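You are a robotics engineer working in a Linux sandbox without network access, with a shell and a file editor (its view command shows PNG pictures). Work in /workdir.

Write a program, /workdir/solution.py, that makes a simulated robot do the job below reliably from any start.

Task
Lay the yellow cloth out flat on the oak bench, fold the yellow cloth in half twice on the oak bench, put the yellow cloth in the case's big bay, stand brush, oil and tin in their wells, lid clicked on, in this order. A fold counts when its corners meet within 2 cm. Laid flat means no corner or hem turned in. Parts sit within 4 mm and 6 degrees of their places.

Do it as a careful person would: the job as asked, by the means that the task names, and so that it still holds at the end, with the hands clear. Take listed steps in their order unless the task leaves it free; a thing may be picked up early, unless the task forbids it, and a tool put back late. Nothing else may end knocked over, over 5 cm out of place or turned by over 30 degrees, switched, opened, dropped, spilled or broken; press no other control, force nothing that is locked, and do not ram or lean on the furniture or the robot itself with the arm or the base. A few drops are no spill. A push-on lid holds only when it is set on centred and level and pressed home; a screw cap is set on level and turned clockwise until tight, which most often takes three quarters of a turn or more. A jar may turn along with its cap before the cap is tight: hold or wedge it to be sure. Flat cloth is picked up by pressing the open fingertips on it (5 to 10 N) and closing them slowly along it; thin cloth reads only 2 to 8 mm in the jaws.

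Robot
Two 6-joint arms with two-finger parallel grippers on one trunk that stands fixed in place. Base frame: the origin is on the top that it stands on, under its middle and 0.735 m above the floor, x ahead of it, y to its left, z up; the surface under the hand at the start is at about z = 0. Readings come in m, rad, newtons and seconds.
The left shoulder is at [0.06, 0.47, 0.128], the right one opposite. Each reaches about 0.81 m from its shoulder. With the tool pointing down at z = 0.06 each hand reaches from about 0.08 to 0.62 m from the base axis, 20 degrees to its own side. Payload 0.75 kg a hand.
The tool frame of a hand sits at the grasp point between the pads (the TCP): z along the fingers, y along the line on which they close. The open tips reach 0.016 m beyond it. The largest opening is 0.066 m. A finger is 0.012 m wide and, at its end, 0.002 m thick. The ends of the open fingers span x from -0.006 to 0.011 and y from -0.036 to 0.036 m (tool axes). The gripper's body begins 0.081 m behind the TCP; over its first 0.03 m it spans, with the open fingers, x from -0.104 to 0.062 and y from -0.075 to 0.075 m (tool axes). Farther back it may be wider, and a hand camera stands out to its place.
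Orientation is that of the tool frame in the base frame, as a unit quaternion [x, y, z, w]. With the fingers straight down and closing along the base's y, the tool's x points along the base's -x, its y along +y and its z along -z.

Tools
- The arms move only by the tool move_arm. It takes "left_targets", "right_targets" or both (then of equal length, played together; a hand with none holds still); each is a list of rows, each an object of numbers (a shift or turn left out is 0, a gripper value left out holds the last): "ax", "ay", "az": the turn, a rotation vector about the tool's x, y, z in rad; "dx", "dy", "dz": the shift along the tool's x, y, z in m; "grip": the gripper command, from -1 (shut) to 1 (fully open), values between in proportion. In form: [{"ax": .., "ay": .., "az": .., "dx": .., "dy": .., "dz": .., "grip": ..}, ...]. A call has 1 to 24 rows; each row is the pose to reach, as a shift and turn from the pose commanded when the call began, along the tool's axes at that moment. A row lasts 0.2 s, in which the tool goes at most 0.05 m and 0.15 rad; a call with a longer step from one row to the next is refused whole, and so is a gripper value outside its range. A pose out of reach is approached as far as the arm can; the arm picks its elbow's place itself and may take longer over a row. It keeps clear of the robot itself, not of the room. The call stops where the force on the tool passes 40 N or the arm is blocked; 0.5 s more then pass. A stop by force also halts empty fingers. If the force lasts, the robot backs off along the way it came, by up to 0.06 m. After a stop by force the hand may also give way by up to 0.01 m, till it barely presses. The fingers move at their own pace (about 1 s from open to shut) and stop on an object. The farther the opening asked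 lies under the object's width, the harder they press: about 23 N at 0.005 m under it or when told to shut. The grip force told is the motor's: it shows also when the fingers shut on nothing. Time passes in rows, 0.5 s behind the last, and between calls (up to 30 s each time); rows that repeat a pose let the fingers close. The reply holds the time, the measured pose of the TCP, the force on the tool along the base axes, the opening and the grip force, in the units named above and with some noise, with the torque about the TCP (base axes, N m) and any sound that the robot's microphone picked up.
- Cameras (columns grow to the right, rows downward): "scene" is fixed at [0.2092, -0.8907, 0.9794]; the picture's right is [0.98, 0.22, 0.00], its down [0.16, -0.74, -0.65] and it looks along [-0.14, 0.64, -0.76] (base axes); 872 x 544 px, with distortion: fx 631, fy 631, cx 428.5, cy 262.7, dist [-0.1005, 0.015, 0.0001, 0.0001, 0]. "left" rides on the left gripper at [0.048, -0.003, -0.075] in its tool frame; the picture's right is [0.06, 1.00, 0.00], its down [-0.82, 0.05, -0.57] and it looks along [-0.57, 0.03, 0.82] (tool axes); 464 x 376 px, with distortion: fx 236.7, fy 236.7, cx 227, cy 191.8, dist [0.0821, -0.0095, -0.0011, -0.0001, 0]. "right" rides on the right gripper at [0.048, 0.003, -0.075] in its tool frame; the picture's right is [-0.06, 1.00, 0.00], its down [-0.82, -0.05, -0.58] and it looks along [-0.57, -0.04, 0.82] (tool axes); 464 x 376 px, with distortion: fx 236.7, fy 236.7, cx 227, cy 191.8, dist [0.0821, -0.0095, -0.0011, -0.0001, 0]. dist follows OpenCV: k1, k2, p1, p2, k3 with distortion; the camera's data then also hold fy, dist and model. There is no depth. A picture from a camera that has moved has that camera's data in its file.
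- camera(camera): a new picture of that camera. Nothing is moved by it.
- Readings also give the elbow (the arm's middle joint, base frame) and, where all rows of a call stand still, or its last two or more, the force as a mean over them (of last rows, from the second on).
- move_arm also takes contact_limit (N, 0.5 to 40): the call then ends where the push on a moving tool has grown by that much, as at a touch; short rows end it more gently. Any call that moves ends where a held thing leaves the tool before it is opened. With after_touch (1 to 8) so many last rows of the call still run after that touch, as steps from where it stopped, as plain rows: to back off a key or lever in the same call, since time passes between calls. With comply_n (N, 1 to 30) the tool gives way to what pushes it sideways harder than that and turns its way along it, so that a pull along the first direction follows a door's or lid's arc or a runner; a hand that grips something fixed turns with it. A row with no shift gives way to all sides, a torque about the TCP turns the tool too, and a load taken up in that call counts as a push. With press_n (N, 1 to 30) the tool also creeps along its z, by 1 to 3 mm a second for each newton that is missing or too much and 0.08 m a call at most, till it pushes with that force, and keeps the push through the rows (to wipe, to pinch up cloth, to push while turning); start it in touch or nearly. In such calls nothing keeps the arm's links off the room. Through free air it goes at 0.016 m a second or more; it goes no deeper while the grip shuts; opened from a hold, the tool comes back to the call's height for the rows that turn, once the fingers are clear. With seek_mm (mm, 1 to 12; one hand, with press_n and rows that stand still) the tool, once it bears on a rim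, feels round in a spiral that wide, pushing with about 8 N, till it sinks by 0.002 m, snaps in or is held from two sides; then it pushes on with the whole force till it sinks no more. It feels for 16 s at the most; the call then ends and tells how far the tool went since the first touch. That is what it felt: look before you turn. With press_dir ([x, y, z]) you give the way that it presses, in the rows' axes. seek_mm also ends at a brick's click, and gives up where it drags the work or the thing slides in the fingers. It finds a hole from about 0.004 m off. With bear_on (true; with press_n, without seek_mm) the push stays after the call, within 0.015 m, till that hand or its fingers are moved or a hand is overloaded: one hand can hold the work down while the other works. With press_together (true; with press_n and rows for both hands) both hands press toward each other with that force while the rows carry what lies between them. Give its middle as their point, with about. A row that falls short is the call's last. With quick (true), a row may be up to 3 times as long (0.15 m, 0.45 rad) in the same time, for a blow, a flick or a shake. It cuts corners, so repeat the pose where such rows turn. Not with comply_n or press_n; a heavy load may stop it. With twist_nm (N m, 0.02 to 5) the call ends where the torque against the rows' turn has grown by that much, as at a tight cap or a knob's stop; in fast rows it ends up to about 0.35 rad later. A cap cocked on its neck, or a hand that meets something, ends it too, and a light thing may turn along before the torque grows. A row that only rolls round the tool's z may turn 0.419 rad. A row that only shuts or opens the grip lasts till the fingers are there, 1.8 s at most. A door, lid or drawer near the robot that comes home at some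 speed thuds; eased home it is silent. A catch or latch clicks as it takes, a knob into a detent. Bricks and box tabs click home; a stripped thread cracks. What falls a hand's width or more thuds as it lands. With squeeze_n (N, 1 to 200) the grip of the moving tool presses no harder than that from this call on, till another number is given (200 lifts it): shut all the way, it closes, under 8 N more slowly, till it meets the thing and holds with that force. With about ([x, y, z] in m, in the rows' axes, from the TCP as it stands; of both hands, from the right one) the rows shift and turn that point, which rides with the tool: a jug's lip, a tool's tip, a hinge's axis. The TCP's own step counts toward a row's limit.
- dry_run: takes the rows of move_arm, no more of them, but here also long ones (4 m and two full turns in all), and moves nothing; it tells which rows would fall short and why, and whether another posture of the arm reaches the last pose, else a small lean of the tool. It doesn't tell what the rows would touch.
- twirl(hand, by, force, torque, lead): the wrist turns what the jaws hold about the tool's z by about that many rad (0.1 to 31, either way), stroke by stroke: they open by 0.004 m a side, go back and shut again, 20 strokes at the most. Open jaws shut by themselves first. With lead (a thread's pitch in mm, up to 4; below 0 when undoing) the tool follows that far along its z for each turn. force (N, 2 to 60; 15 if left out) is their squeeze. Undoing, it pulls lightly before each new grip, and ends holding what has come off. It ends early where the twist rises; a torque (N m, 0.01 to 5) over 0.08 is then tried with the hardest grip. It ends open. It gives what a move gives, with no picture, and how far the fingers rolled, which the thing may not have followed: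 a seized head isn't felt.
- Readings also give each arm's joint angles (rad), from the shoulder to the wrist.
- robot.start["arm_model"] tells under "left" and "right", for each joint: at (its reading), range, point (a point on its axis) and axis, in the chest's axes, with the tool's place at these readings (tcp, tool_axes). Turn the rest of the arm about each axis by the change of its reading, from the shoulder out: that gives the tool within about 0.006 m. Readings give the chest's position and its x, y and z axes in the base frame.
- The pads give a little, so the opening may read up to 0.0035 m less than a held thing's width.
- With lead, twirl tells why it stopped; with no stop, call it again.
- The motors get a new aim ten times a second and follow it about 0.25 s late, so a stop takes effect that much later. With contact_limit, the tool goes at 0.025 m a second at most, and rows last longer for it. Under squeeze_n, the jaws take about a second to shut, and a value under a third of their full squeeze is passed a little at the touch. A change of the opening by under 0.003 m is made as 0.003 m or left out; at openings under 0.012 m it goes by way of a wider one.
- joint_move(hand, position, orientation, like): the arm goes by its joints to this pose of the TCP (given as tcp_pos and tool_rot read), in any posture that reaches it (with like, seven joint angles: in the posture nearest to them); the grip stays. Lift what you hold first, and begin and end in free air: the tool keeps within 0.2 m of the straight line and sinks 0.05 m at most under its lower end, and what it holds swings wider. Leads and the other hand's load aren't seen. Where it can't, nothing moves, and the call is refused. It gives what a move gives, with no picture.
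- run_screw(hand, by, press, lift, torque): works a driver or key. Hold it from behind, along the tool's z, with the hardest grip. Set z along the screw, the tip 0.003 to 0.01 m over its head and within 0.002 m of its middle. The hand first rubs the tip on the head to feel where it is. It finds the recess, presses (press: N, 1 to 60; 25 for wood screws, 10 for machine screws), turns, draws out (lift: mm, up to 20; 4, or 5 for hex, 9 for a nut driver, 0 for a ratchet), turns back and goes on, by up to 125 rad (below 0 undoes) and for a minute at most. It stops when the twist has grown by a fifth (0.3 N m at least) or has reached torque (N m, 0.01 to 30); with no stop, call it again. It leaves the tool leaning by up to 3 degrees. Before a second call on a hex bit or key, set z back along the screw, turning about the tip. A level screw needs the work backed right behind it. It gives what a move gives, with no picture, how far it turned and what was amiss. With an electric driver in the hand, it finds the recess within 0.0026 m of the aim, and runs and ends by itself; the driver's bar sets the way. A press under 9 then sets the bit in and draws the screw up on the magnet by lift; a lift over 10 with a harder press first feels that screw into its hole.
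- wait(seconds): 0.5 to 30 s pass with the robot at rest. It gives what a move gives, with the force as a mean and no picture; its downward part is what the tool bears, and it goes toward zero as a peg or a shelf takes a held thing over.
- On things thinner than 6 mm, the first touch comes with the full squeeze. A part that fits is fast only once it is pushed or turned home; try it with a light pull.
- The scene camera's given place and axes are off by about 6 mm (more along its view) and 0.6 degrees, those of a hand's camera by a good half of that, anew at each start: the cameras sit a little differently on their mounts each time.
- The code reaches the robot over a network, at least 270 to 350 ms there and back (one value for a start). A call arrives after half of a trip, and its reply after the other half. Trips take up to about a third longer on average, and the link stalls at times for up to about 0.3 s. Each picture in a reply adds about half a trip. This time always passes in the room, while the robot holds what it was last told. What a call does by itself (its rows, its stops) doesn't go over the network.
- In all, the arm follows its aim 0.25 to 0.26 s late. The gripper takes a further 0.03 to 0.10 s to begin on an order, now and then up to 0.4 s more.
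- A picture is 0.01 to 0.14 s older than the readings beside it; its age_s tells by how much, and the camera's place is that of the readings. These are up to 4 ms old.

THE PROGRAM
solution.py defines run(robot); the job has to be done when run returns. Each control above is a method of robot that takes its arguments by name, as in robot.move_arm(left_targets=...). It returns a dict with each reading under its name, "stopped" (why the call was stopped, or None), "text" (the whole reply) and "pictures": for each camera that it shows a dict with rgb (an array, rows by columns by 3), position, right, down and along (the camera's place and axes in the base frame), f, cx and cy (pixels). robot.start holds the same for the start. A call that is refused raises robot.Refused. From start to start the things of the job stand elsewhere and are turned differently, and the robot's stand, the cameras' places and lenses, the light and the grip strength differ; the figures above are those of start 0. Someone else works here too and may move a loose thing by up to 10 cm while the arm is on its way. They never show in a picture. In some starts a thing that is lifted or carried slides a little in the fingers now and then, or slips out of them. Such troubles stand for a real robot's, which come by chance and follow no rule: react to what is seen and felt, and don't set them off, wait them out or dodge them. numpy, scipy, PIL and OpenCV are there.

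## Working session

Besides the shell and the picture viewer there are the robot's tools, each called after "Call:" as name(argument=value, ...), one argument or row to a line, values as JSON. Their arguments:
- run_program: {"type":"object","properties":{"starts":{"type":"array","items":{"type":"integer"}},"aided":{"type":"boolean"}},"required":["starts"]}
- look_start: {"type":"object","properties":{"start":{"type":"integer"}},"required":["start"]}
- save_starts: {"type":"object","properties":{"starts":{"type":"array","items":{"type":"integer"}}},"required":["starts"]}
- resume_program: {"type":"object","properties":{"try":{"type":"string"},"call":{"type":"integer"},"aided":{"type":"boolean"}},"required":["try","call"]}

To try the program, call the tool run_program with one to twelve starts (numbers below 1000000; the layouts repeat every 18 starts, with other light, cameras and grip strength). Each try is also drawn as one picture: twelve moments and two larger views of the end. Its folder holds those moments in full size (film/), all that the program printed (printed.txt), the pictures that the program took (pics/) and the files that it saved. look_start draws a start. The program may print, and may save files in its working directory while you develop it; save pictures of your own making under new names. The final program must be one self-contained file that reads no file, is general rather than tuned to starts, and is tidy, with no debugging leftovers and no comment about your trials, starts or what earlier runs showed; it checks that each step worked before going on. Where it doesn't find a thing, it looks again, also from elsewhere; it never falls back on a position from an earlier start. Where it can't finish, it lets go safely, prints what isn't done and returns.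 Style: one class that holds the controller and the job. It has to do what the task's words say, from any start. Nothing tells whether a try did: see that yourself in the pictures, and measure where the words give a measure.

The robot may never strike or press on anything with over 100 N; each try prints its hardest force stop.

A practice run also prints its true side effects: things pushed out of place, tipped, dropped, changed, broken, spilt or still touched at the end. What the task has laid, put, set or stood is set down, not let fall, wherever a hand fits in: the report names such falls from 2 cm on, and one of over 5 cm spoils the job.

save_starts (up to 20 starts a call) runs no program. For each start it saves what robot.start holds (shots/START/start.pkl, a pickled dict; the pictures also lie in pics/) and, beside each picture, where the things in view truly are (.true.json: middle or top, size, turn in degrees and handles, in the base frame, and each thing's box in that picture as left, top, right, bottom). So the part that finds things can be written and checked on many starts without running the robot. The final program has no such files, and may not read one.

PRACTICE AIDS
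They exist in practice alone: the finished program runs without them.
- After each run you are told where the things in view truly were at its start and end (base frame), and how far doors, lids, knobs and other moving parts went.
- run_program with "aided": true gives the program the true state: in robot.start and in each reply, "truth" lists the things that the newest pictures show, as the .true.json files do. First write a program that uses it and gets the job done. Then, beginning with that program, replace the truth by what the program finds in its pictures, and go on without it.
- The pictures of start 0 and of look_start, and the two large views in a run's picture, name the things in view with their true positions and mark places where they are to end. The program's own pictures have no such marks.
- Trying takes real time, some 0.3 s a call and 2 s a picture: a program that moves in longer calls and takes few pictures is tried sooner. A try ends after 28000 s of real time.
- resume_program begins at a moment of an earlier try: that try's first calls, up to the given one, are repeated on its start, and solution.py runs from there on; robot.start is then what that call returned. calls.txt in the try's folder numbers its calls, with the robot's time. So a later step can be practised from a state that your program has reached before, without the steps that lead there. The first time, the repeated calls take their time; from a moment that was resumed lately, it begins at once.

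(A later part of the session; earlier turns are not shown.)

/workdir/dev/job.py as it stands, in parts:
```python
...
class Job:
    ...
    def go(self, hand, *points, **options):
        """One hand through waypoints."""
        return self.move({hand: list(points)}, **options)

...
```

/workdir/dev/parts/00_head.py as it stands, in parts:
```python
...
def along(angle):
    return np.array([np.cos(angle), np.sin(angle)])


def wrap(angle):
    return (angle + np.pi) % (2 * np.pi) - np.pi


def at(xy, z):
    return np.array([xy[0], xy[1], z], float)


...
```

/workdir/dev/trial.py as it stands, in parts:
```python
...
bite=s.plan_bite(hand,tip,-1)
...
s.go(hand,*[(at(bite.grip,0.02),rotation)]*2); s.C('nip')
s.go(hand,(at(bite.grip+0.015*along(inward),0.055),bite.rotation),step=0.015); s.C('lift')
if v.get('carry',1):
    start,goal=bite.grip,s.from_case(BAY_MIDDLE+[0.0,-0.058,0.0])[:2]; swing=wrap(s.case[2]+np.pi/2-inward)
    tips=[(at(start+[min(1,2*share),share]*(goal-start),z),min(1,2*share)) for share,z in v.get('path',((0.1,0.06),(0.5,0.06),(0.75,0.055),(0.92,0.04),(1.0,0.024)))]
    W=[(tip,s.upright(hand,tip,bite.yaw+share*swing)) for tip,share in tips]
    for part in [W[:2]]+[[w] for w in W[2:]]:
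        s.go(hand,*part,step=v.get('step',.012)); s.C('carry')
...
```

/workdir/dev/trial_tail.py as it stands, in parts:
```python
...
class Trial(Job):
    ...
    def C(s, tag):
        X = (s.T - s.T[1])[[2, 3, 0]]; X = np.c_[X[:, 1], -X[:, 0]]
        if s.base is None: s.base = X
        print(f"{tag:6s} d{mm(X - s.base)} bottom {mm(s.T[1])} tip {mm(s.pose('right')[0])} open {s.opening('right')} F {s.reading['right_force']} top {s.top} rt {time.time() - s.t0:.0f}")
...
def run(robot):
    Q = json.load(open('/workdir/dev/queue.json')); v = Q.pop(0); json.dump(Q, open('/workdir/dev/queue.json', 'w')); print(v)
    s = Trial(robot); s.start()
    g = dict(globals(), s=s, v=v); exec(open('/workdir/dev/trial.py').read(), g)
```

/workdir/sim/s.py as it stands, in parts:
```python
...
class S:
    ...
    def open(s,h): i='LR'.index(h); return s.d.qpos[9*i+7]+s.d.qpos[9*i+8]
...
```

```bash
cd /workdir/dev; python3 - <<'EOF'
s=open('trial.py').read().replace("for part in [W[:2]]+[[w] for w in W[2:]]:","for part in (W[:2],W[2:]):").replace("swing=wrap(s.case[2]+np.pi/2-inward)","swing=wrap(s.case[2]+np.pi/2-inward)*v.get('swing',1); goal=goal+[v.get('side',0),v.get('deeper',0)]")
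s=s.replace("s.go(hand,(at(bite.grip+0.015*along(inward),0.055),bite.rotation),step=0.015); s.C('lift')","s.go(hand,(at(bite.grip+0.015*along(inward),0.055),bite.rotation),step=0.015)")
open('trial.py','w').write(s)
import json
json.dump([dict(swing=0),dict(side=-.035),dict(opening=.036,deeper=-.012)],open('queue.json','w'))
EOF
```

```text
(no output)
```

Call:
resume_program(
  try="079_start100",
  call=260,
  aided=true,
)

```text
start 100: the program ran to its end; ended at 544 s after 10 calls; force stops 0; side effects: care cloth is still touched; picture: runs/085_start100/film.png
truly, at the start (base frame, m): yellow cloth middle [0.237, 0.038, 0.014], its own corners [[0.213, 0.06, 0.001], [0.175, -0.023, 0.001], [0.283, -0.038, 0.004], [0.299, 0.182, 0.001]], 31% lying open; oak bench top [0.225, 0.035, 0.0], turned -90.0 degrees; case's big bay top [0.287, -0.29, 0.005], turned -90.0 degrees; small wax tin middle [0.194, 0.485, 0.013], turned 169.0 degrees; small oil bottle middle [0.456, 0.225, 0.04], turned -51.0 degrees; round polish brush middle [0.377, 0.348, 0.032], turned -132.0 degrees; small wax tin lid middle [0.128, 0.203, 0.006], turned -17.0 degrees; small carton of corners middle [0.59, -0.481, 0.025], turned -86.0 degrees; small carton of zip pulls middle [0.59, -0.403, 0.029], turned -90.0 degrees; small carton of clasps middle [0.59, 0.409, 0.029], turned -93.0 degrees; small carton of strap ends middle [0.59, 0.487, 0.033], turned -91.0 degrees; small carton of sliders middle [0.59, -0.325, 0.033], turned -93.0 degrees; small carton of toggles middle [0.59, 0.331, 0.025], turned -85.0 degrees; small carton of key rings middle [0.59, 0.565, 0.025], turned -86.0 degrees; care case middle [0.24, -0.29, 0.016], turned -90.0 degrees
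truly, at the end (base frame, m): yellow cloth middle [0.283, -0.285, 0.011], its own corners [[0.208, -0.214, 0.008], [0.219, -0.202, 0.006], [0.213, -0.201, 0.007], [0.221, -0.195, 0.007]], 25% lying open; oak bench top [0.225, 0.035, 0.0], turned -90.0 degrees; case's big bay top [0.287, -0.29, 0.005], turned -90.0 degrees; small wax tin middle [0.194, 0.485, 0.013], turned 169.0 degrees; small oil bottle middle [0.456, 0.398, 0.04], turned -30.0 degrees; round polish brush middle [0.377, 0.348, 0.032], turned -132.0 degrees; small wax tin lid middle [0.282, 0.397, 0.006], turned 40.0 degrees; care case middle [0.24, -0.29, 0.016], turned -90.0 degrees; small carton of strap ends middle [0.59, 0.487, 0.033], turned -91.0 degrees; small carton of clasps middle [0.59, 0.409, 0.029], turned -93.0 degrees; small carton of key rings middle [0.59, 0.565, 0.025], turned -86.0 degrees; small carton of toggles middle [0.59, 0.331, 0.025], turned -85.0 degrees; small carton of sliders middle [0.59, -0.325, 0.033], turned -93.0 degrees; small carton of zip pulls middle [0.59, -0.403, 0.029], turned -90.0 degrees; small carton of corners middle [0.59, -0.481, 0.025], turned -86.0 degrees
{'swing': 0}
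start  d[[0, 0], [0, 0], [0, 0]] bottom [222, 68, 1] tip [275, -90, 62] open 0.0658 F [-4.1, -5.3, -3.0] top 0.021 rt 2
grip [286, -54]
shut   d[[1, 0], [0, 0], [-1, -1]] bottom [220, 77, 1] tip [284, -57, 4] open 0.0088 F [-3.1, -8.6, 11.8] top 0.021 rt 20
nip    d[[1, 0], [0, 0], [-1, 0]] bottom [220, 77, 1] tip [284, -57, 6] open 0.0086 F [-5.2, -8.2, -0.6] top 0.023 rt 25
carry  d[[0, 1], [0, 2], [-9, 1]] bottom [211, -79, 1] tip [286, -197, 62] open 0.0086 F [5.3, 6.9, 0.5] top 0.076 rt 49
carry  d[[0, 1], [-3, 0], [-13, 1]] bottom [219, -202, 6] tip [288, -345, 26] open 0.0086 F [5.3, 3.6, 1.1] top 0.04 rt 68
[[208, -214, 8], [219, -202, 6], [213, -200, 7], [221, -195, 7]]
```

Call:
resume_program(
  try="079_start100",
  call=260,
  aided=true,
)

```text
start 100: the program ran to its end; ended at 544 s after 10 calls; force stops 0; side effects: care cloth is still touched; picture: runs/086_start100/film.png
truly, at the start (base frame, m): yellow cloth middle [0.237, 0.038, 0.014], its own corners [[0.213, 0.06, 0.001], [0.175, -0.023, 0.001], [0.283, -0.038, 0.004], [0.299, 0.182, 0.001]], 31% lying open; oak bench top [0.225, 0.035, 0.0], turned -90.0 degrees; case's big bay top [0.287, -0.29, 0.005], turned -90.0 degrees; small wax tin middle [0.194, 0.485, 0.013], turned 169.0 degrees; small oil bottle middle [0.456, 0.225, 0.04], turned -51.0 degrees; round polish brush middle [0.377, 0.348, 0.032], turned -132.0 degrees; small wax tin lid middle [0.128, 0.203, 0.006], turned -17.0 degrees; small carton of corners middle [0.59, -0.481, 0.025], turned -86.0 degrees; small carton of zip pulls middle [0.59, -0.403, 0.029], turned -90.0 degrees; small carton of clasps middle [0.59, 0.409, 0.029], turned -93.0 degrees; small carton of strap ends middle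 [0.59, 0.487, 0.033], turned -91.0 degrees; small carton of sliders middle [0.59, -0.325, 0.033], turned -93.0 degrees; small carton of toggles middle [0.59, 0.331, 0.025], turned -85.0 degrees; small carton of key rings middle [0.59, 0.565, 0.025], turned -86.0 degrees; care case middle [0.24, -0.29, 0.016], turned -90.0 degrees
truly, at the end (base frame, m): yellow cloth middle [0.264, -0.282, 0.012], its own corners [[0.18, -0.237, 0.027], [0.183, -0.219, 0.006], [0.18, -0.218, 0.017], [0.181, -0.214, 0.018]], 25% lying open; oak bench top [0.225, 0.035, 0.0], turned -90.0 degrees; case's big bay top [0.287, -0.29, 0.005], turned -90.0 degrees; small wax tin middle [0.194, 0.485, 0.013], turned 169.0 degrees; small oil bottle middle [0.456, 0.398, 0.04], turned -30.0 degrees; round polish brush middle [0.377, 0.348, 0.032], turned -132.0 degrees; small wax tin lid middle [0.282, 0.397, 0.006], turned 40.0 degrees; care case middle [0.24, -0.29, 0.016], turned -90.0 degrees; small carton of strap ends middle [0.59, 0.487, 0.033], turned -91.0 degrees; small carton of clasps middle [0.59, 0.409, 0.029], turned -93.0 degrees; small carton of key rings middle [0.59, 0.565, 0.025], turned -86.0 degrees; small carton of toggles middle [0.59, 0.331, 0.025], turned -85.0 degrees; small carton of sliders middle [0.59, -0.325, 0.033], turned -93.0 degrees; small carton of zip pulls middle [0.59, -0.403, 0.029], turned -90.0 degrees; small carton of corners middle [0.59, -0.481, 0.025], turned -86.0 degrees
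{'side': -0.035}
start  d[[0, 0], [0, 0], [0, 0]] bottom [222, 68, 1] tip [274, -90, 62] open 0.0658 F [-4.0, -5.1, -3.1] top 0.021 rt 2
grip [252, -46]
shut   d[[1, 0], [0, -1], [1, -1]] bottom [227, 78, 1] tip [249, -51, 3] open 0.009 F [-2.6, -11.2, 12.4] top 0.021 rt 25
nip    d[[1, 0], [-1, 0], [0, 0]] bottom [228, 80, 1] tip [251, -49, 8] open 0.0086 F [-3.7, -9.4, 0.4] top 0.024 rt 30
carry  d[[-2, 1], [-1, 5], [-15, -1]] bottom [174, -98, 1] tip [250, -193, 62] open 0.0086 F [4.5, 7.1, 0.6] top 0.079 rt 57
carry  d[[-1, -2], [-5, 4], [-19, -7]] bottom [183, -219, 6] tip [252, -344, 25] open 0.0086 F [5.9, 4.6, 0.2] top 0.042 rt 79
[[180, -237, 27], [183, -219, 6], [180, -218, 17], [181, -214, 18]]
```

Call:
resume_program(
  try="079_start100",
  call=260,
  aided=true,
)

```text
start 100: the program ran to its end; ended at 544 s after 10 calls; force stops 0; side effects: care cloth is still touched; picture: runs/087_start100/film.png
truly, at the start (base frame, m): yellow cloth middle [0.237, 0.038, 0.014], its own corners [[0.213, 0.06, 0.001], [0.175, -0.023, 0.001], [0.283, -0.038, 0.004], [0.299, 0.182, 0.001]], 31% lying open; oak bench top [0.225, 0.035, 0.0], turned -90.0 degrees; case's big bay top [0.287, -0.29, 0.005], turned -90.0 degrees; small wax tin middle [0.194, 0.485, 0.013], turned 169.0 degrees; small oil bottle middle [0.456, 0.225, 0.04], turned -51.0 degrees; round polish brush middle [0.377, 0.348, 0.032], turned -132.0 degrees; small wax tin lid middle [0.128, 0.203, 0.006], turned -17.0 degrees; small carton of corners middle [0.59, -0.481, 0.025], turned -86.0 degrees; small carton of zip pulls middle [0.59, -0.403, 0.029], turned -90.0 degrees; small carton of clasps middle [0.59, 0.409, 0.029], turned -93.0 degrees; small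 carton of strap ends middle [0.59, 0.487, 0.033], turned -91.0 degrees; small carton of sliders middle [0.59, -0.325, 0.033], turned -93.0 degrees; small carton of toggles middle [0.59, 0.331, 0.025], turned -85.0 degrees; small carton of key rings middle [0.59, 0.565, 0.025], turned -86.0 degrees; care case middle [0.24, -0.29, 0.016], turned -90.0 degrees
truly, at the end (base frame, m): yellow cloth middle [0.274, -0.306, 0.011], its own corners [[0.19, -0.241, 0.008], [0.201, -0.234, 0.006], [0.194, -0.235, 0.006], [0.198, -0.233, 0.007]], 21% lying open; oak bench top [0.225, 0.035, 0.0], turned -90.0 degrees; case's big bay top [0.287, -0.29, 0.005], turned -90.0 degrees; small wax tin middle [0.194, 0.485, 0.013], turned 169.0 degrees; small oil bottle middle [0.456, 0.398, 0.04], turned -30.0 degrees; round polish brush middle [0.377, 0.348, 0.032], turned -132.0 degrees; small wax tin lid middle [0.282, 0.397, 0.006], turned 40.0 degrees; care case middle [0.24, -0.29, 0.016], turned -90.0 degrees; small carton of strap ends middle [0.59, 0.487, 0.033], turned -91.0 degrees; small carton of clasps middle [0.59, 0.409, 0.029], turned -93.0 degrees; small carton of key rings middle [0.59, 0.565, 0.025], turned -86.0 degrees; small carton of toggles middle [0.59, 0.331, 0.025], turned -85.0 degrees; small carton of sliders middle [0.59, -0.325, 0.033], turned -93.0 degrees; small carton of zip pulls middle [0.59, -0.403, 0.029], turned -90.0 degrees; small carton of corners middle [0.59, -0.481, 0.025], turned -86.0 degrees
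{'opening': 0.036, 'deeper': -0.012}
start  d[[0, 0], [0, 0], [0, 0]] bottom [222, 68, 1] tip [275, -90, 62] open 0.0658 F [-4.1, -5.3, -3.0] top 0.021 rt 2
grip [283, -65]
shut   d[[1, 0], [0, 0], [0, 0]] bottom [221, 70, 1] tip [280, -70, 3] open 0.007 F [-3.7, -9.7, 10.6] top 0.024 rt 18
nip    d[[1, 0], [0, 0], [-1, 0]] bottom [221, 70, 1] tip [282, -68, 10] open 0.0034 F [-2.5, -3.9, 3.3] top 0.027 rt 25
carry  d[[0, 0], [-1, 2], [-4, 0]] bottom [199, -102, 1] tip [285, -208, 61] open 0.0028 F [5.3, 6.7, 0.5] top 0.075 rt 46
carry  d[[-3, 2], [-8, 5], [-8, 1]] bottom [201, -234, 6] tip [288, -357, 26] open 0.0028 F [4.2, 2.9, 2.3] top 0.041 rt 68
[[190, -241, 8], [201, -234, 6], [194, -235, 6], [198, -232, 7]]
```

```bash
cd /workdir/dev; python3 - <<'EOF'
import json
json.dump([dict(opening=.036,layers=3.3,swing=0,deeper=-.004),dict(opening=.030,swing=0,deeper=-.008,release=1)],open('queue.json','w'))
EOF
```

```text
(no output)
```

Call:
resume_program(
  try="079_start100",
  call=260,
  aided=true,
)

```text
start 100: the program ran to its end; ended at 544 s after 10 calls; force stops 0; side effects: care cloth is still touched; picture: runs/088_start100/film.png
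truly, at the start (base frame, m): yellow cloth middle [0.237, 0.038, 0.014], its own corners [[0.213, 0.06, 0.001], [0.175, -0.023, 0.001], [0.283, -0.038, 0.004], [0.299, 0.182, 0.001]], 31% lying open; oak bench top [0.225, 0.035, 0.0], turned -90.0 degrees; case's big bay top [0.287, -0.29, 0.005], turned -90.0 degrees; small wax tin middle [0.194, 0.485, 0.013], turned 169.0 degrees; small oil bottle middle [0.456, 0.225, 0.04], turned -51.0 degrees; round polish brush middle [0.377, 0.348, 0.032], turned -132.0 degrees; small wax tin lid middle [0.128, 0.203, 0.006], turned -17.0 degrees; small carton of corners middle [0.59, -0.481, 0.025], turned -86.0 degrees; small carton of zip pulls middle [0.59, -0.403, 0.029], turned -90.0 degrees; small carton of clasps middle [0.59, 0.409, 0.029], turned -93.0 degrees; small carton of strap ends middle [0.59, 0.487, 0.033], turned -91.0 degrees; small carton of sliders middle [0.59, -0.325, 0.033], turned -93.0 degrees; small carton of toggles middle [0.59, 0.331, 0.025], turned -85.0 degrees; small carton of key rings middle [0.59, 0.565, 0.025], turned -86.0 degrees; care case middle [0.24, -0.29, 0.016], turned -90.0 degrees
truly, at the end (base frame, m): yellow cloth middle [0.284, -0.292, 0.011], its own corners [[0.208, -0.222, 0.008], [0.225, -0.209, 0.006], [0.218, -0.208, 0.006], [0.223, -0.203, 0.007]], 23% lying open; oak bench top [0.225, 0.035, 0.0], turned -90.0 degrees; case's big bay top [0.287, -0.29, 0.005], turned -90.0 degrees; small wax tin middle [0.194, 0.485, 0.013], turned 169.0 degrees; small oil bottle middle [0.456, 0.398, 0.04], turned -30.0 degrees; round polish brush middle [0.377, 0.348, 0.032], turned -132.0 degrees; small wax tin lid middle [0.282, 0.397, 0.006], turned 40.0 degrees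; care case middle [0.24, -0.29, 0.016], turned -90.0 degrees; small carton of strap ends middle [0.59, 0.487, 0.033], turned -91.0 degrees; small carton of clasps middle [0.59, 0.409, 0.029], turned -93.0 degrees; small carton of key rings middle [0.59, 0.565, 0.025], turned -86.0 degrees; small carton of toggles middle [0.59, 0.331, 0.025], turned -85.0 degrees; small carton of sliders middle [0.59, -0.325, 0.033], turned -93.0 degrees; small carton of zip pulls middle [0.59, -0.403, 0.029], turned -90.0 degrees; small carton of corners middle [0.59, -0.481, 0.025], turned -86.0 degrees
{'opening': 0.036, 'layers': 3.3, 'swing': 0, 'deeper': -0.004}
start  d[[0, 0], [0, 0], [0, 0]] bottom [222, 68, 1] tip [274, -90, 62] open 0.0658 F [-4.0, -5.1, -3.1] top 0.021 rt 2
grip [283, -65]
shut   d[[1, 1], [0, 1], [-10, 4]] bottom [221, 69, 1] tip [282, -69, 3] open 0.0028 F [-1.7, -6.6, 10.9] top 0.041 rt 23
nip    d[[1, 0], [-1, 0], [-10, 4]] bottom [220, 70, 1] tip [282, -69, 7] open 0.0026 F [-4.8, -7.5, -0.2] top 0.041 rt 28
carry  d[[0, 0], [-1, 1], [-11, 3]] bottom [217, -85, 1] tip [286, -205, 61] open 0.0025 F [5.3, 6.7, 0.5] top 0.077 rt 48
carry  d[[-1, 2], [-4, 4], [-14, 7]] bottom [225, -209, 6] tip [287, -348, 26] open 0.0025 F [4.0, 2.9, 2.4] top 0.042 rt 66
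[[208, -222, 8], [225, -209, 6], [218, -208, 6], [223, -203, 7]]
```

Call:
resume_program(
  try="079_start100",
  call=260,
  aided=true,
)

```text
start 100: the program ran to its end; ended at 557 s after 16 calls; force stops 0; side effects: none; picture: runs/089_start100/film.png
truly, at the start (base frame, m): yellow cloth middle [0.237, 0.038, 0.014], its own corners [[0.213, 0.06, 0.001], [0.175, -0.023, 0.001], [0.283, -0.038, 0.004], [0.299, 0.182, 0.001]], 31% lying open; oak bench top [0.225, 0.035, 0.0], turned -90.0 degrees; case's big bay top [0.287, -0.29, 0.005], turned -90.0 degrees; small wax tin middle [0.194, 0.485, 0.013], turned 169.0 degrees; small oil bottle middle [0.456, 0.225, 0.04], turned -51.0 degrees; round polish brush middle [0.377, 0.348, 0.032], turned -132.0 degrees; small wax tin lid middle [0.128, 0.203, 0.006], turned -17.0 degrees; small carton of corners middle [0.59, -0.481, 0.025], turned -86.0 degrees; small carton of zip pulls middle [0.59, -0.403, 0.029], turned -90.0 degrees; small carton of clasps middle [0.59, 0.409, 0.029], turned -93.0 degrees; small carton of strap ends middle [0.59, 0.487, 0.033], turned -91.0 degrees; small carton of sliders middle [0.59, -0.325, 0.033], turned -93.0 degrees; small carton of toggles middle [0.59, 0.331, 0.025], turned -85.0 degrees; small carton of key rings middle [0.59, 0.565, 0.025], turned -86.0 degrees; care case middle [0.24, -0.29, 0.016], turned -90.0 degrees
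truly, at the end (base frame, m): yellow cloth middle [0.286, -0.297, 0.008], its own corners [[0.22, -0.211, 0.008], [0.227, -0.213, 0.006], [0.221, -0.212, 0.007], [0.227, -0.206, 0.007]], 26% lying open; case's big bay top [0.287, -0.29, 0.005], turned -90.0 degrees; small wax tin middle [0.194, 0.485, 0.013], turned 169.0 degrees; small oil bottle middle [0.456, 0.398, 0.04], turned -30.0 degrees; round polish brush middle [0.377, 0.348, 0.032], turned -132.0 degrees; small wax tin lid middle [0.282, 0.397, 0.006], turned 40.0 degrees; care case middle [0.24, -0.29, 0.016], turned -90.0 degrees; small carton of strap ends middle [0.59, 0.487, 0.033], turned -91.0 degrees; small carton of clasps middle [0.59, 0.409, 0.029], turned -93.0 degrees; small carton of key rings middle [0.59, 0.565, 0.025], turned -86.0 degrees; small carton of toggles middle [0.59, 0.331, 0.025], turned -85.0 degrees; small carton of zip pulls middle [0.59, -0.403, 0.029], turned -90.0 degrees; small carton of sliders middle [0.59, -0.325, 0.033], turned -93.0 degrees; small carton of corners middle [0.59, -0.481, 0.025], turned -86.0 degrees
{'opening': 0.03, 'swing': 0, 'deeper': -0.008, 'release': 1}
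start  d[[0, 0], [0, 0], [0, 0]] bottom [222, 68, 1] tip [274, -90, 62] open 0.0658 F [-4.0, -5.1, -3.1] top 0.021 rt 2
grip [282, -71]
shut   d[[1, 0], [-1, 0], [-1, 0]] bottom [222, 67, 1] tip [279, -76, 3] open 0.0044 F [-3.7, -9.4, 10.3] top 0.019 rt 18
nip    d[[1, 0], [0, 0], [0, 0]] bottom [222, 67, 1] tip [280, -75, 7] open 0.0028 F [-1.3, -1.4, -5.0] top 0.02 rt 25
carry  d[[1, 0], [0, 1], [1, 0]] bottom [223, -86, 1] tip [286, -210, 61] open 0.0026 F [5.4, 6.6, -0.6] top 0.075 rt 51
carry  d[[-1, 1], [-2, 1], [3, -4]] bottom [227, -213, 6] tip [287, -352, 25] open 0.0026 F [3.7, 3.0, 1.6] top 0.04 rt 73
flat   d[[-1, 1], [-3, 2], [1, -3]] bottom [227, -213, 6] tip [285, -364, 73] open 0.02 F [-0.6, 0.6, -5.1] top 0.02 rt 97
[[220, -211, 8], [227, -213, 6], [221, -212, 7], [227, -206, 7]]
```

```bash
cd /workdir/dev; grep -n "def map_cloth" -A40 job.py; grep -n "def fetch" -A48 job.py; grep -n "def holds_cloth" -A12 job.py; grep -n "def look(" -A32 job.py
```

```text
901:    def map_cloth(self, views, z=0.003):
902-        """The cloth's outline from above, as these views show it, or None."""
903-        points = grid(*MAP_RANGE, 0.001, z)
904-        total, weights, close = (np.zeros(points.shape[:2], np.float32) for _ in range(3))
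905-        for view in views:
906-            pixels = project(view, points)
907-            rays = view.pos - points
908-            steep = rays[..., 2] / norm(rays)
909-            seen = in_picture(view, pixels) & (sample(view.robot, pixels) < 0.5) & (rays @ view.rot[:, 2] < 0)
910-            weight = seen * steep**8 / rays[..., 2] ** 3
911-            total += weight * sample(view.yellowness - view.redness, pixels)
912-            weights += weight
913-            if view.camera in HANDS:
914-                close = np.maximum(close, seen * steep)
915-        yellow = total / (weights + 1e-9)
916-        count, labels = cv2.connectedComponents(cv2.morphologyEx((yellow > 0.34).astype(np.uint8), cv2.MORPH_OPEN, disc(1)))
917-        strong = np.bincount(labels[yellow > 0.55], minlength=count)
918-        strong[0] = 0
919-        if strong.max() < 3000:
920-            return None
921-        parts = np.isin(labels, np.flatnonzero((strong > 150) & (strong > 0.4 * np.bincount(labels.ravel()))))
922-        joined = cv2.morphologyEx((parts | (labels == strong.argmax())).astype(np.uint8), cv2.MORPH_CLOSE, disc(3))
923-        border = max(cv2.findContours(joined, cv2.RETR_EXTERNAL, cv2.CHAIN_APPROX_NONE)[0], key=cv2.contourArea)
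924-        mask = cv2.fillPoly(np.zeros_like(joined), [border], 1)
925-        outline = resample(gaussian_filter1d(map_points(border[:, 0, ::-1]), 1.2, axis=0, mode="wrap"))
926-        area = cross(outline, np.roll(outline, -1, 0)).sum() / 2
927-        rim = cv2.morphologyEx(mask, cv2.MORPH_GRADIENT, disc(8))
928-        return SimpleNamespace(outline=outline if area > 0 else outline[::-1], area=abs(area), mask=mask, views=views,
929-                               middle=map_points(np.argwhere(mask).mean(0)), unseen=rim & (close < 0.8))
930-
931-    def look_down(self, hand, spot, height):
932-        """A view of a spot from above it; the other hand makes room."""
933-        tip = at(spot, height)
934-        toward = heading(spot - SHOULDERS[hand])
935-        choices = [(tip - at(back * along(toward), 0.0), toward + shift) for back in np.arange(0.0, 0.25, 0.03)
936-                   for shift in (0.0, 0.8, -0.8)]
937-        poses = [(point, hand_viewing(point, at(spot, 0.0), yaw)) for point, yaw in choices]
938-        pose = next((pose for pose in poses if self.slack(hand, *pose) > 0.05 and room_gap(*pose) > 0.01), None)
939-        if pose is None:
940-            return None
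941-        self.make_room(other(hand), pose)
1268:    def fetch(self, cloth):
1269-        """Pinch the cloth wherever one hand gets at it, and lay it down in the middle of the bench.
1270-
1271-        Folded cloth is taken toward its open side, where the top layer comes off the others.
1272-        """
1273-        cells = np.argwhere(cv2.erode(cloth.mask, disc(25)) if cloth.area > 0.015 else cloth.mask)
1274-        for point in sorted(map_points(self.chance.permutation(cells)[:60]), key=lambda point: -point @ self.open_side):
1275-            hand = "left" if point[1] > 0.0 else "right"
1276-            local = (at(point, 0.0) - at(self.case, 0.0)) @ about_z(self.case[2])
1277-            in_bay = (np.abs(local - BAY_MIDDLE)[:2] < BAY_HALF - 0.03).all()
1278-            tip = cloth_tip(point, heading(cloth.middle - point), layers=2)
1279-            tip.opening, tip.outside = 0.055, -0.001
1280-            bites = [self.plan_bite(hand, tip, sense, floor=0.011 * in_bay) for sense in self.chance.permutation([1, -1])]
1281-            bite = next((bite for bite in bites if bite), None)
1282-            if bite and (in_bay or not self.ground(at(point, 0.0))):
1283-                break
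1284-        else:
1285-            raise RuntimeError("the cloth lies where the hands cannot take it")
1286-        self.park(other(hand))
1287-        self.travel(hand, at(bite.spot, 0.08), bite.rotation, OPEN)
1288-        if self.nip(hand, bite, 0.007 * in_bay):
1289-            away = unit(CLOTH_SPOT - bite.grip if norm(CLOTH_SPOT - bite.grip) > 0.1 else [-1.0, 0.0])
1290-            tips = [at(bite.grip, 0.15), at((bite.grip + CLOTH_SPOT) / 2 - 0.05 * away, 0.3)] + [
1291-                at(CLOTH_SPOT + ahead * away, z) for ahead, z in ((-0.07, 0.3), (0.0, 0.18), (0.06, 0.07), (0.09, 0.025))]
1292-            self.go(hand, *[(tip, self.upright(hand, tip, bite.yaw)) for tip in tips], step=0.025)
1293-            self.open_side = np.zeros(2)
1294-        self.let_go(hand)
1295-        self.last_round = SimpleNamespace(points=[], edge=False, area=0.0, tucked=False)
1296-
1297-    def plan_stroke(self, k, stroke):
1298-        """How one hand pins the cloth while a finger of the other strokes out over corner `k`; or None."""
1299-        corners, plans = self.cloth.box.corners, []
1300-        hand = "left" if corners[k][1] > self.cloth.middle[1] else "right"
1301-        holder, waist = other(hand), heading(corners[k] - SHOULDERS[hand])
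1302-        for step, sense, lean, (pin_lean, pin_yaw) in product((1, -1), (1, -1), (0.35, 0.2, 0.1), PINS):
1303-            hem, inward = corners[k] - corners[(k + step) % 4], unit(corners[(k - step) % 4] - corners[k])
1304-            spot, *points = [at(corners[k] + ahead * unit(hem) + aside * inward, 0.0) for ahead, aside in stroke]
1305-            out = unit(points[-1] - points[0])[:2]
1306-            pin = (spot, self.upright(holder, spot, heading(spot[:2] - SHOULDERS[holder]) + pin_yaw, pin_lean * out))
1307-            rotation = self.upright(hand, at(corners[k], 0.06), waist + wrap(heading(out) + sense * np.pi / 2 - waist), lean * out)
1308-            jaws = 0.014 * rotation[:, 1] * np.sign(rotation[:2, 1] @ out)
1309-            path = [(point + jaws, rotation) for point in points]
1310-            gap = min(0.02, self.slack(holder, *pin) / 5, room_gap(*pin), 3 * self.things_gap(*pin, 0.0),
1311-                      *(min(self.slack(hand, *pose) / 5, room_gap(*pose), hands_gap(pose, pin), 3 * self.things_gap(*pose, 0.028))
1312-                        for pose in path))
1313-            if gap > 0.01 and jaws[2] > 0.001 and norm(hem) > 0.015 - stroke[0][0]:
1314-                plans.append(SimpleNamespace(hand=hand, pin=pin, path=path,
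1315-                                             rating=gap + 2 * jaws[2] - 0.003 * pin_lean + 0.002 * self.chance.random()))
1316-        return max(plans, key=lambda plan: plan.rating, default=None)
1051:    def holds_cloth(self, *hands):
1052-        return all(0.0004 < self.opening(hand) < 0.02 for hand in hands)
1053-
1054-    def plan_bite(self, hand, tip, sense, avoid=None, floor=0.0):
1055-        """A pinch at a tip of the cloth's outline: one finger beside the cloth, the other on it; or None.
1056-
1057-        The hand tilts about its closing line where it must.
1058-        """
1059-        waist = heading(tip.point - SHOULDERS[hand])
1060-        yaw = waist + wrap(tip.inward + sense * np.pi / 2 - waist)
1061-        for tilt in (0.0, 0.15, -0.15, 0.3, -0.3, 0.4, -0.4, 0.5, -0.5, 0.6, -0.6):
1062-            bite = SimpleNamespace(**vars(tip), yaw=yaw, tilt=tilt)
1063-            self.aim_bite(bite, bite.point, bite.layers)
626:    def look(self, camera):
627-        """A new view: the picture, its colours against those of the bench, and the camera's true pose."""
628-        picture = self.call("camera", camera=camera)["pictures"][camera]
629-        return self.make_view(camera, picture)
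630-
631-    def make_view(self, camera, picture):
632-        axes = np.column_stack([picture["right"], picture["down"], picture["along"]])
633-        view = SimpleNamespace(
634-            camera=camera, rgb=np.asarray(picture["rgb"]), dist=np.array(picture.get("dist", np.zeros(5)), float),
635-            lens=np.array([[picture["f"], 0, picture["cx"]], [0, picture.get("fy", picture["f"]), picture["cy"]],
636-                           [0, 0, 1]], float),
637-            given=(np.array(picture["position"], float), turn(turn_of(axes))))
638-        if camera in HANDS:
639-            offset, mount = self.arms[camera].mount
640-            rotation = view.given[1] @ mount.T
641-            view.angles = self.inverse(camera, view.given[0] - rotation @ offset, rotation)
642-            view.opening = self.opening(camera)
643-        self.locate(view, self.errors[camera])
644-        self.colour(view)
645-        return view
646-
647-    def locate(self, view, errors):
648-        """Set a view's camera pose for these calibration errors."""
649-        if view.camera in HANDS:
650-            offset, mount = self.arms[view.camera].mount
651-            view.tool = position, rotation = self.true_tool(view.camera, view.angles, errors)
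652-            view.pos = position + rotation @ (offset + errors[12:15])
653-            view.rot = rotation @ turn(errors[9:12]) @ mount
654-        else:
655-            view.pos, view.rot = view.given[0] + errors[3:], turn(errors[:3]) @ view.given[1]
656-
657-    def colour(self, view):
658-        """Add maps of brightness, redness and yellowness relative to the bench's wood, and of the robot."""
```

```bash
cd /workdir/dev; cat ed.py; cat build.py; wc -l job.py; grep -n "SECOND_INSET\|PATIENCE\|has_time\|0.058\|0.048" job.py
```

```text
def sub(p,pairs):
    p='/workdir/dev/parts/'+p; s=open(p).read()
    for a,b in pairs:
        assert s.count(a)==1,(p,a,s.count(a))
        s=s.replace(a,b)
    open(p,'w').write(s)
def between(p,start,end,new):
    p='/workdir/dev/parts/'+p; s=open(p).read(); i=s.index(start); j=s.index(end,i) if end else len(s)
    open(p,'w').write(s[:i]+new+s[j:])
H,MO,CA,SEE,DO,FO,TS,TD,WK='00_head.py','10_motion.py','20_calib.py','30_cloth_see.py','40_cloth_do.py','45_fold.py','50_things_see.py','60_things_do.py','90_work.py'
import glob
open('/workdir/dev/job.py','w').write(''.join(open(f).read() for f in sorted(glob.glob('/workdir/dev/parts/*.py'))))
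2142 job.py
71:PATIENCE = 2400  # s; until then, folds that are out of square are done over
89:SECOND_INSET = np.array([0.029, 0.026])  # of the second fold's pinch from the corner beneath, along the strip and across it
152:    aside = VIEW_ANGLE - np.arctan2(0.048, norm(way) + 0.091)
477:            count = max(int(max(norm(shift) / 0.048, norm(spin) / 0.145)) + 1 for shift, spin in changes.values())
986:        return cloth.folds == folds or (roughly and not self.has_time())
1040:    def has_time(self):
1041:        return self.reading["clock"] < PATIENCE
1601:            carry(goal - (SECOND_INSET + [short, span / 2]) @ [forward, across], *stop)
1624:        return self.survey_cloth(self.cloth.middle, 2) and (self.is_square() or not self.has_time())
1665:            bite = self.plan_bite(hand, cloth_tip(middle, inward, layers=4.5, pointed=False, opening=0.048), -1)
1678:        start, goal = bite.grip, self.from_case(BAY_MIDDLE + [0.0, -0.058, 0.0])[:2]
1693:        return (np.abs(local - BAY_MIDDLE[:2]) < BAY_HALF).all() and (self.is_square() or not self.has_time())
1697:        while self.has_time():
```

```bash
cd /workdir/dev; cat t42.py; python3 - <<'E'
from ed import *
s=open('job.py').read()
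import re
for name in ['is_square','stow','has_time','run','work']:
    for m in re.finditer(r'\n( *)def %s\(.*?(?=\n\1def |\n\n\n|\Z)'%name,s,re.S):
        print(m.group(0))
E
```

```text
from hooks import *
from scipy.ndimage import maximum_filter1d
D=pickle.load(open('/tmp/pv.pkl','rb')); o=Job.__new__(Job); rows=[]
def line(v,c,u,w,z):
    """u inward across the edge, w along it"""
    pts=at(c,z)+np.arange(0,.05,.001)[:,None,None]*at(u,0)+np.arange(.01,.06,.001)[None,:,None]*at(w,0)
    L=sample(v.light,project(v,pts)); L=gaussian_filter1d(gaussian_filter1d(L/np.median(L),3,axis=1),.8,axis=0)
    R=np.minimum(L[:-10],L[10:])-L[5:-5]
    return maximum_filter1d(R,3,axis=0).mean(1)
for d in D:
    T=d['T']; b=d['box']
    if d['made']=='1': continue
    g=max(norm(T[i]-T[j]) for i,j in combinations(range(4),2))*1e3
    o.cloth=SimpleNamespace(box=b); k=np.argmin(norm(b.corners-T[:,:2].mean(0)))
    if g>45: continue
    c=b.corners[k]; u,w=unit(b.corners[(k+1)%4]-c),unit(b.corners[k-1]-c); v=d['views'][0]
    r=[line(v,c,u,w,d['z']),line(v,c,w,u,d['z'])]
    rows.append((d['made'],g,d['name'][1:].replace('_start','_'),'OK' if o.is_square() else '  ',*[f"{x[3:].argmax()+8:2d}:{x[3:].max()*100:4.1f} far {x[11:].argmax()+16:2d}:{x[11:].max()*100:4.1f}" for x in r]))
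for r in sorted(rows): print('%-3s %3.0f %-7s %s | %s | %s'%r)
print('strips'); rows=[]
R=pickle.load(open('/tmp/rows.pkl','rb'))
for d in D:
    if d['made']!='1': continue
    T=d['T']; b=d['box']; Lf=np.argsort(-T[:,1]); 
    if norm(T[Lf[0]]-T[Lf[3]])<.25: continue
    ax=unit((T[Lf[:2]].mean(0)-T[Lf[2:]].mean(0))[:2]); fw=np.array([ax[1],-ax[0]])
    for side,idx in ((1,Lf[:2]),(-1,Lf[2:])):
        dd=(T[idx[0]]-T[idx[1]])[:2]; ko=np.argmax(b.corners@(fw+side*ax)); kc=np.argmax(b.corners@(-fw+side*ax))
        c=b.corners[ko]; u=unit(b.corners[kc]-c); x=line(d['views'][0],c,u,-side*ax,.005)
        rows.append((norm(dd)*1e3,abs(dd@fw)*1e3,abs(dd@ax)*1e3,d['name'][1:].replace('_start','_'),side,norm(b.corners[ko]-b.corners[kc])*1e3,b.blunt[ko]*1e3,b.bulge*1e3,np.sort(b.sides)[2:].mean()*1e3,x[3:].argmax()+8,x[3:].max()*100))
for r in sorted(rows)[::-1][:60]: print('%3.0f (%2.0f %2.0f) %-7s %2d w %.0f blunt %2.0f bulge %4.1f len %.0f line %d:%.1f'%r)
A=np.array([r[:3]+r[5:] for r in rows if r[0]<13]); print(len(A),np.percentile(A,[5,50,90,98],axis=0).round(1))

    def is_square(self):
        """Whether the twice folded cloth has the size, the straight sides and the sharp corners of layers that meet."""
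        box = self.cloth.box
        return box is not None and np.abs(box.sides - 0.157).max() < 0.009 and box.blunt.max() < 0.01 and box.bulge < 0.0035


    def stow(self):
        """Draw the cloth by its second fold over the case's wall into the bay; says whether it then lies there.

        A pinch at that fold takes all layers along, as one at an open edge does not.
        """
        hand = "right"
        self.park(other(hand))
        self.find_case()
        for _ in range(4):
            middle, inward = self.edge_toward(-np.pi / 2)
            bite = self.plan_bite(hand, cloth_tip(middle, inward, layers=4.5, pointed=False, opening=0.048), -1)
            if bite is None:
                shift = PACKET_SPOT - self.cloth.middle
                self.shove(hand, self.cloth.middle + 0.04 * unit(shift), shift)
            elif self.pinch(hand, bite):
                break
            else:
                self.let_go(hand)
            if not self.survey_cloth(None, 2):
                return False
        else:
            return False
        self.go(hand, (at(bite.grip + 0.015 * along(inward), 0.055), bite.rotation), step=0.015)
        start, goal = bite.grip, self.from_case(BAY_MIDDLE + [0.0, -0.058, 0.0])[:2]
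        swing = wrap(self.case[2] + np.pi / 2 - inward)
        tips = [(at(start + [min(1, 2 * share), share] * (goal - start), z), min(1, 2 * share))
                for share, z in ((0.1, 0.06), (0.5, 0.06), (0.75, 0.055), (0.92, 0.04), (1.0, 0.024))]
        self.go(hand, *[(tip, self.upright(hand, tip, bite.yaw + share * swing)) for tip, share in tips], step=0.012)
        self.let_go_flat({hand: along(inward + swing + np.pi)}, 4, (0.0, 0.012), CASE_FLOOR)
        return self.lies_in_bay()


    def has_time(self):
        return self.reading["clock"] < PATIENCE

    # ------------------------------------------------------------------ handling the cloth


def run(robot):
    Job(robot).work()


    def work(self):
        to_do = ["cloth", "brush", "oil", "tin", "lid"]
        try:
            self.calibrate()
            self.find(*THINGS)
            self.clear_bench()
            self.pack_cloth()
            to_do.remove("cloth")
            for name in to_do[:]:
                self.pack(name)
                to_do.remove(name)
        except Exception as trouble:
            print(f"Stopped: {trouble}. Not packed: {', '.join(to_do)}.")
        try:
            self.clear_hands()
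        except (RuntimeError, self.robot.Refused) as trouble:
            print(f"The hands could not be taken out of the way: {trouble}.")
```

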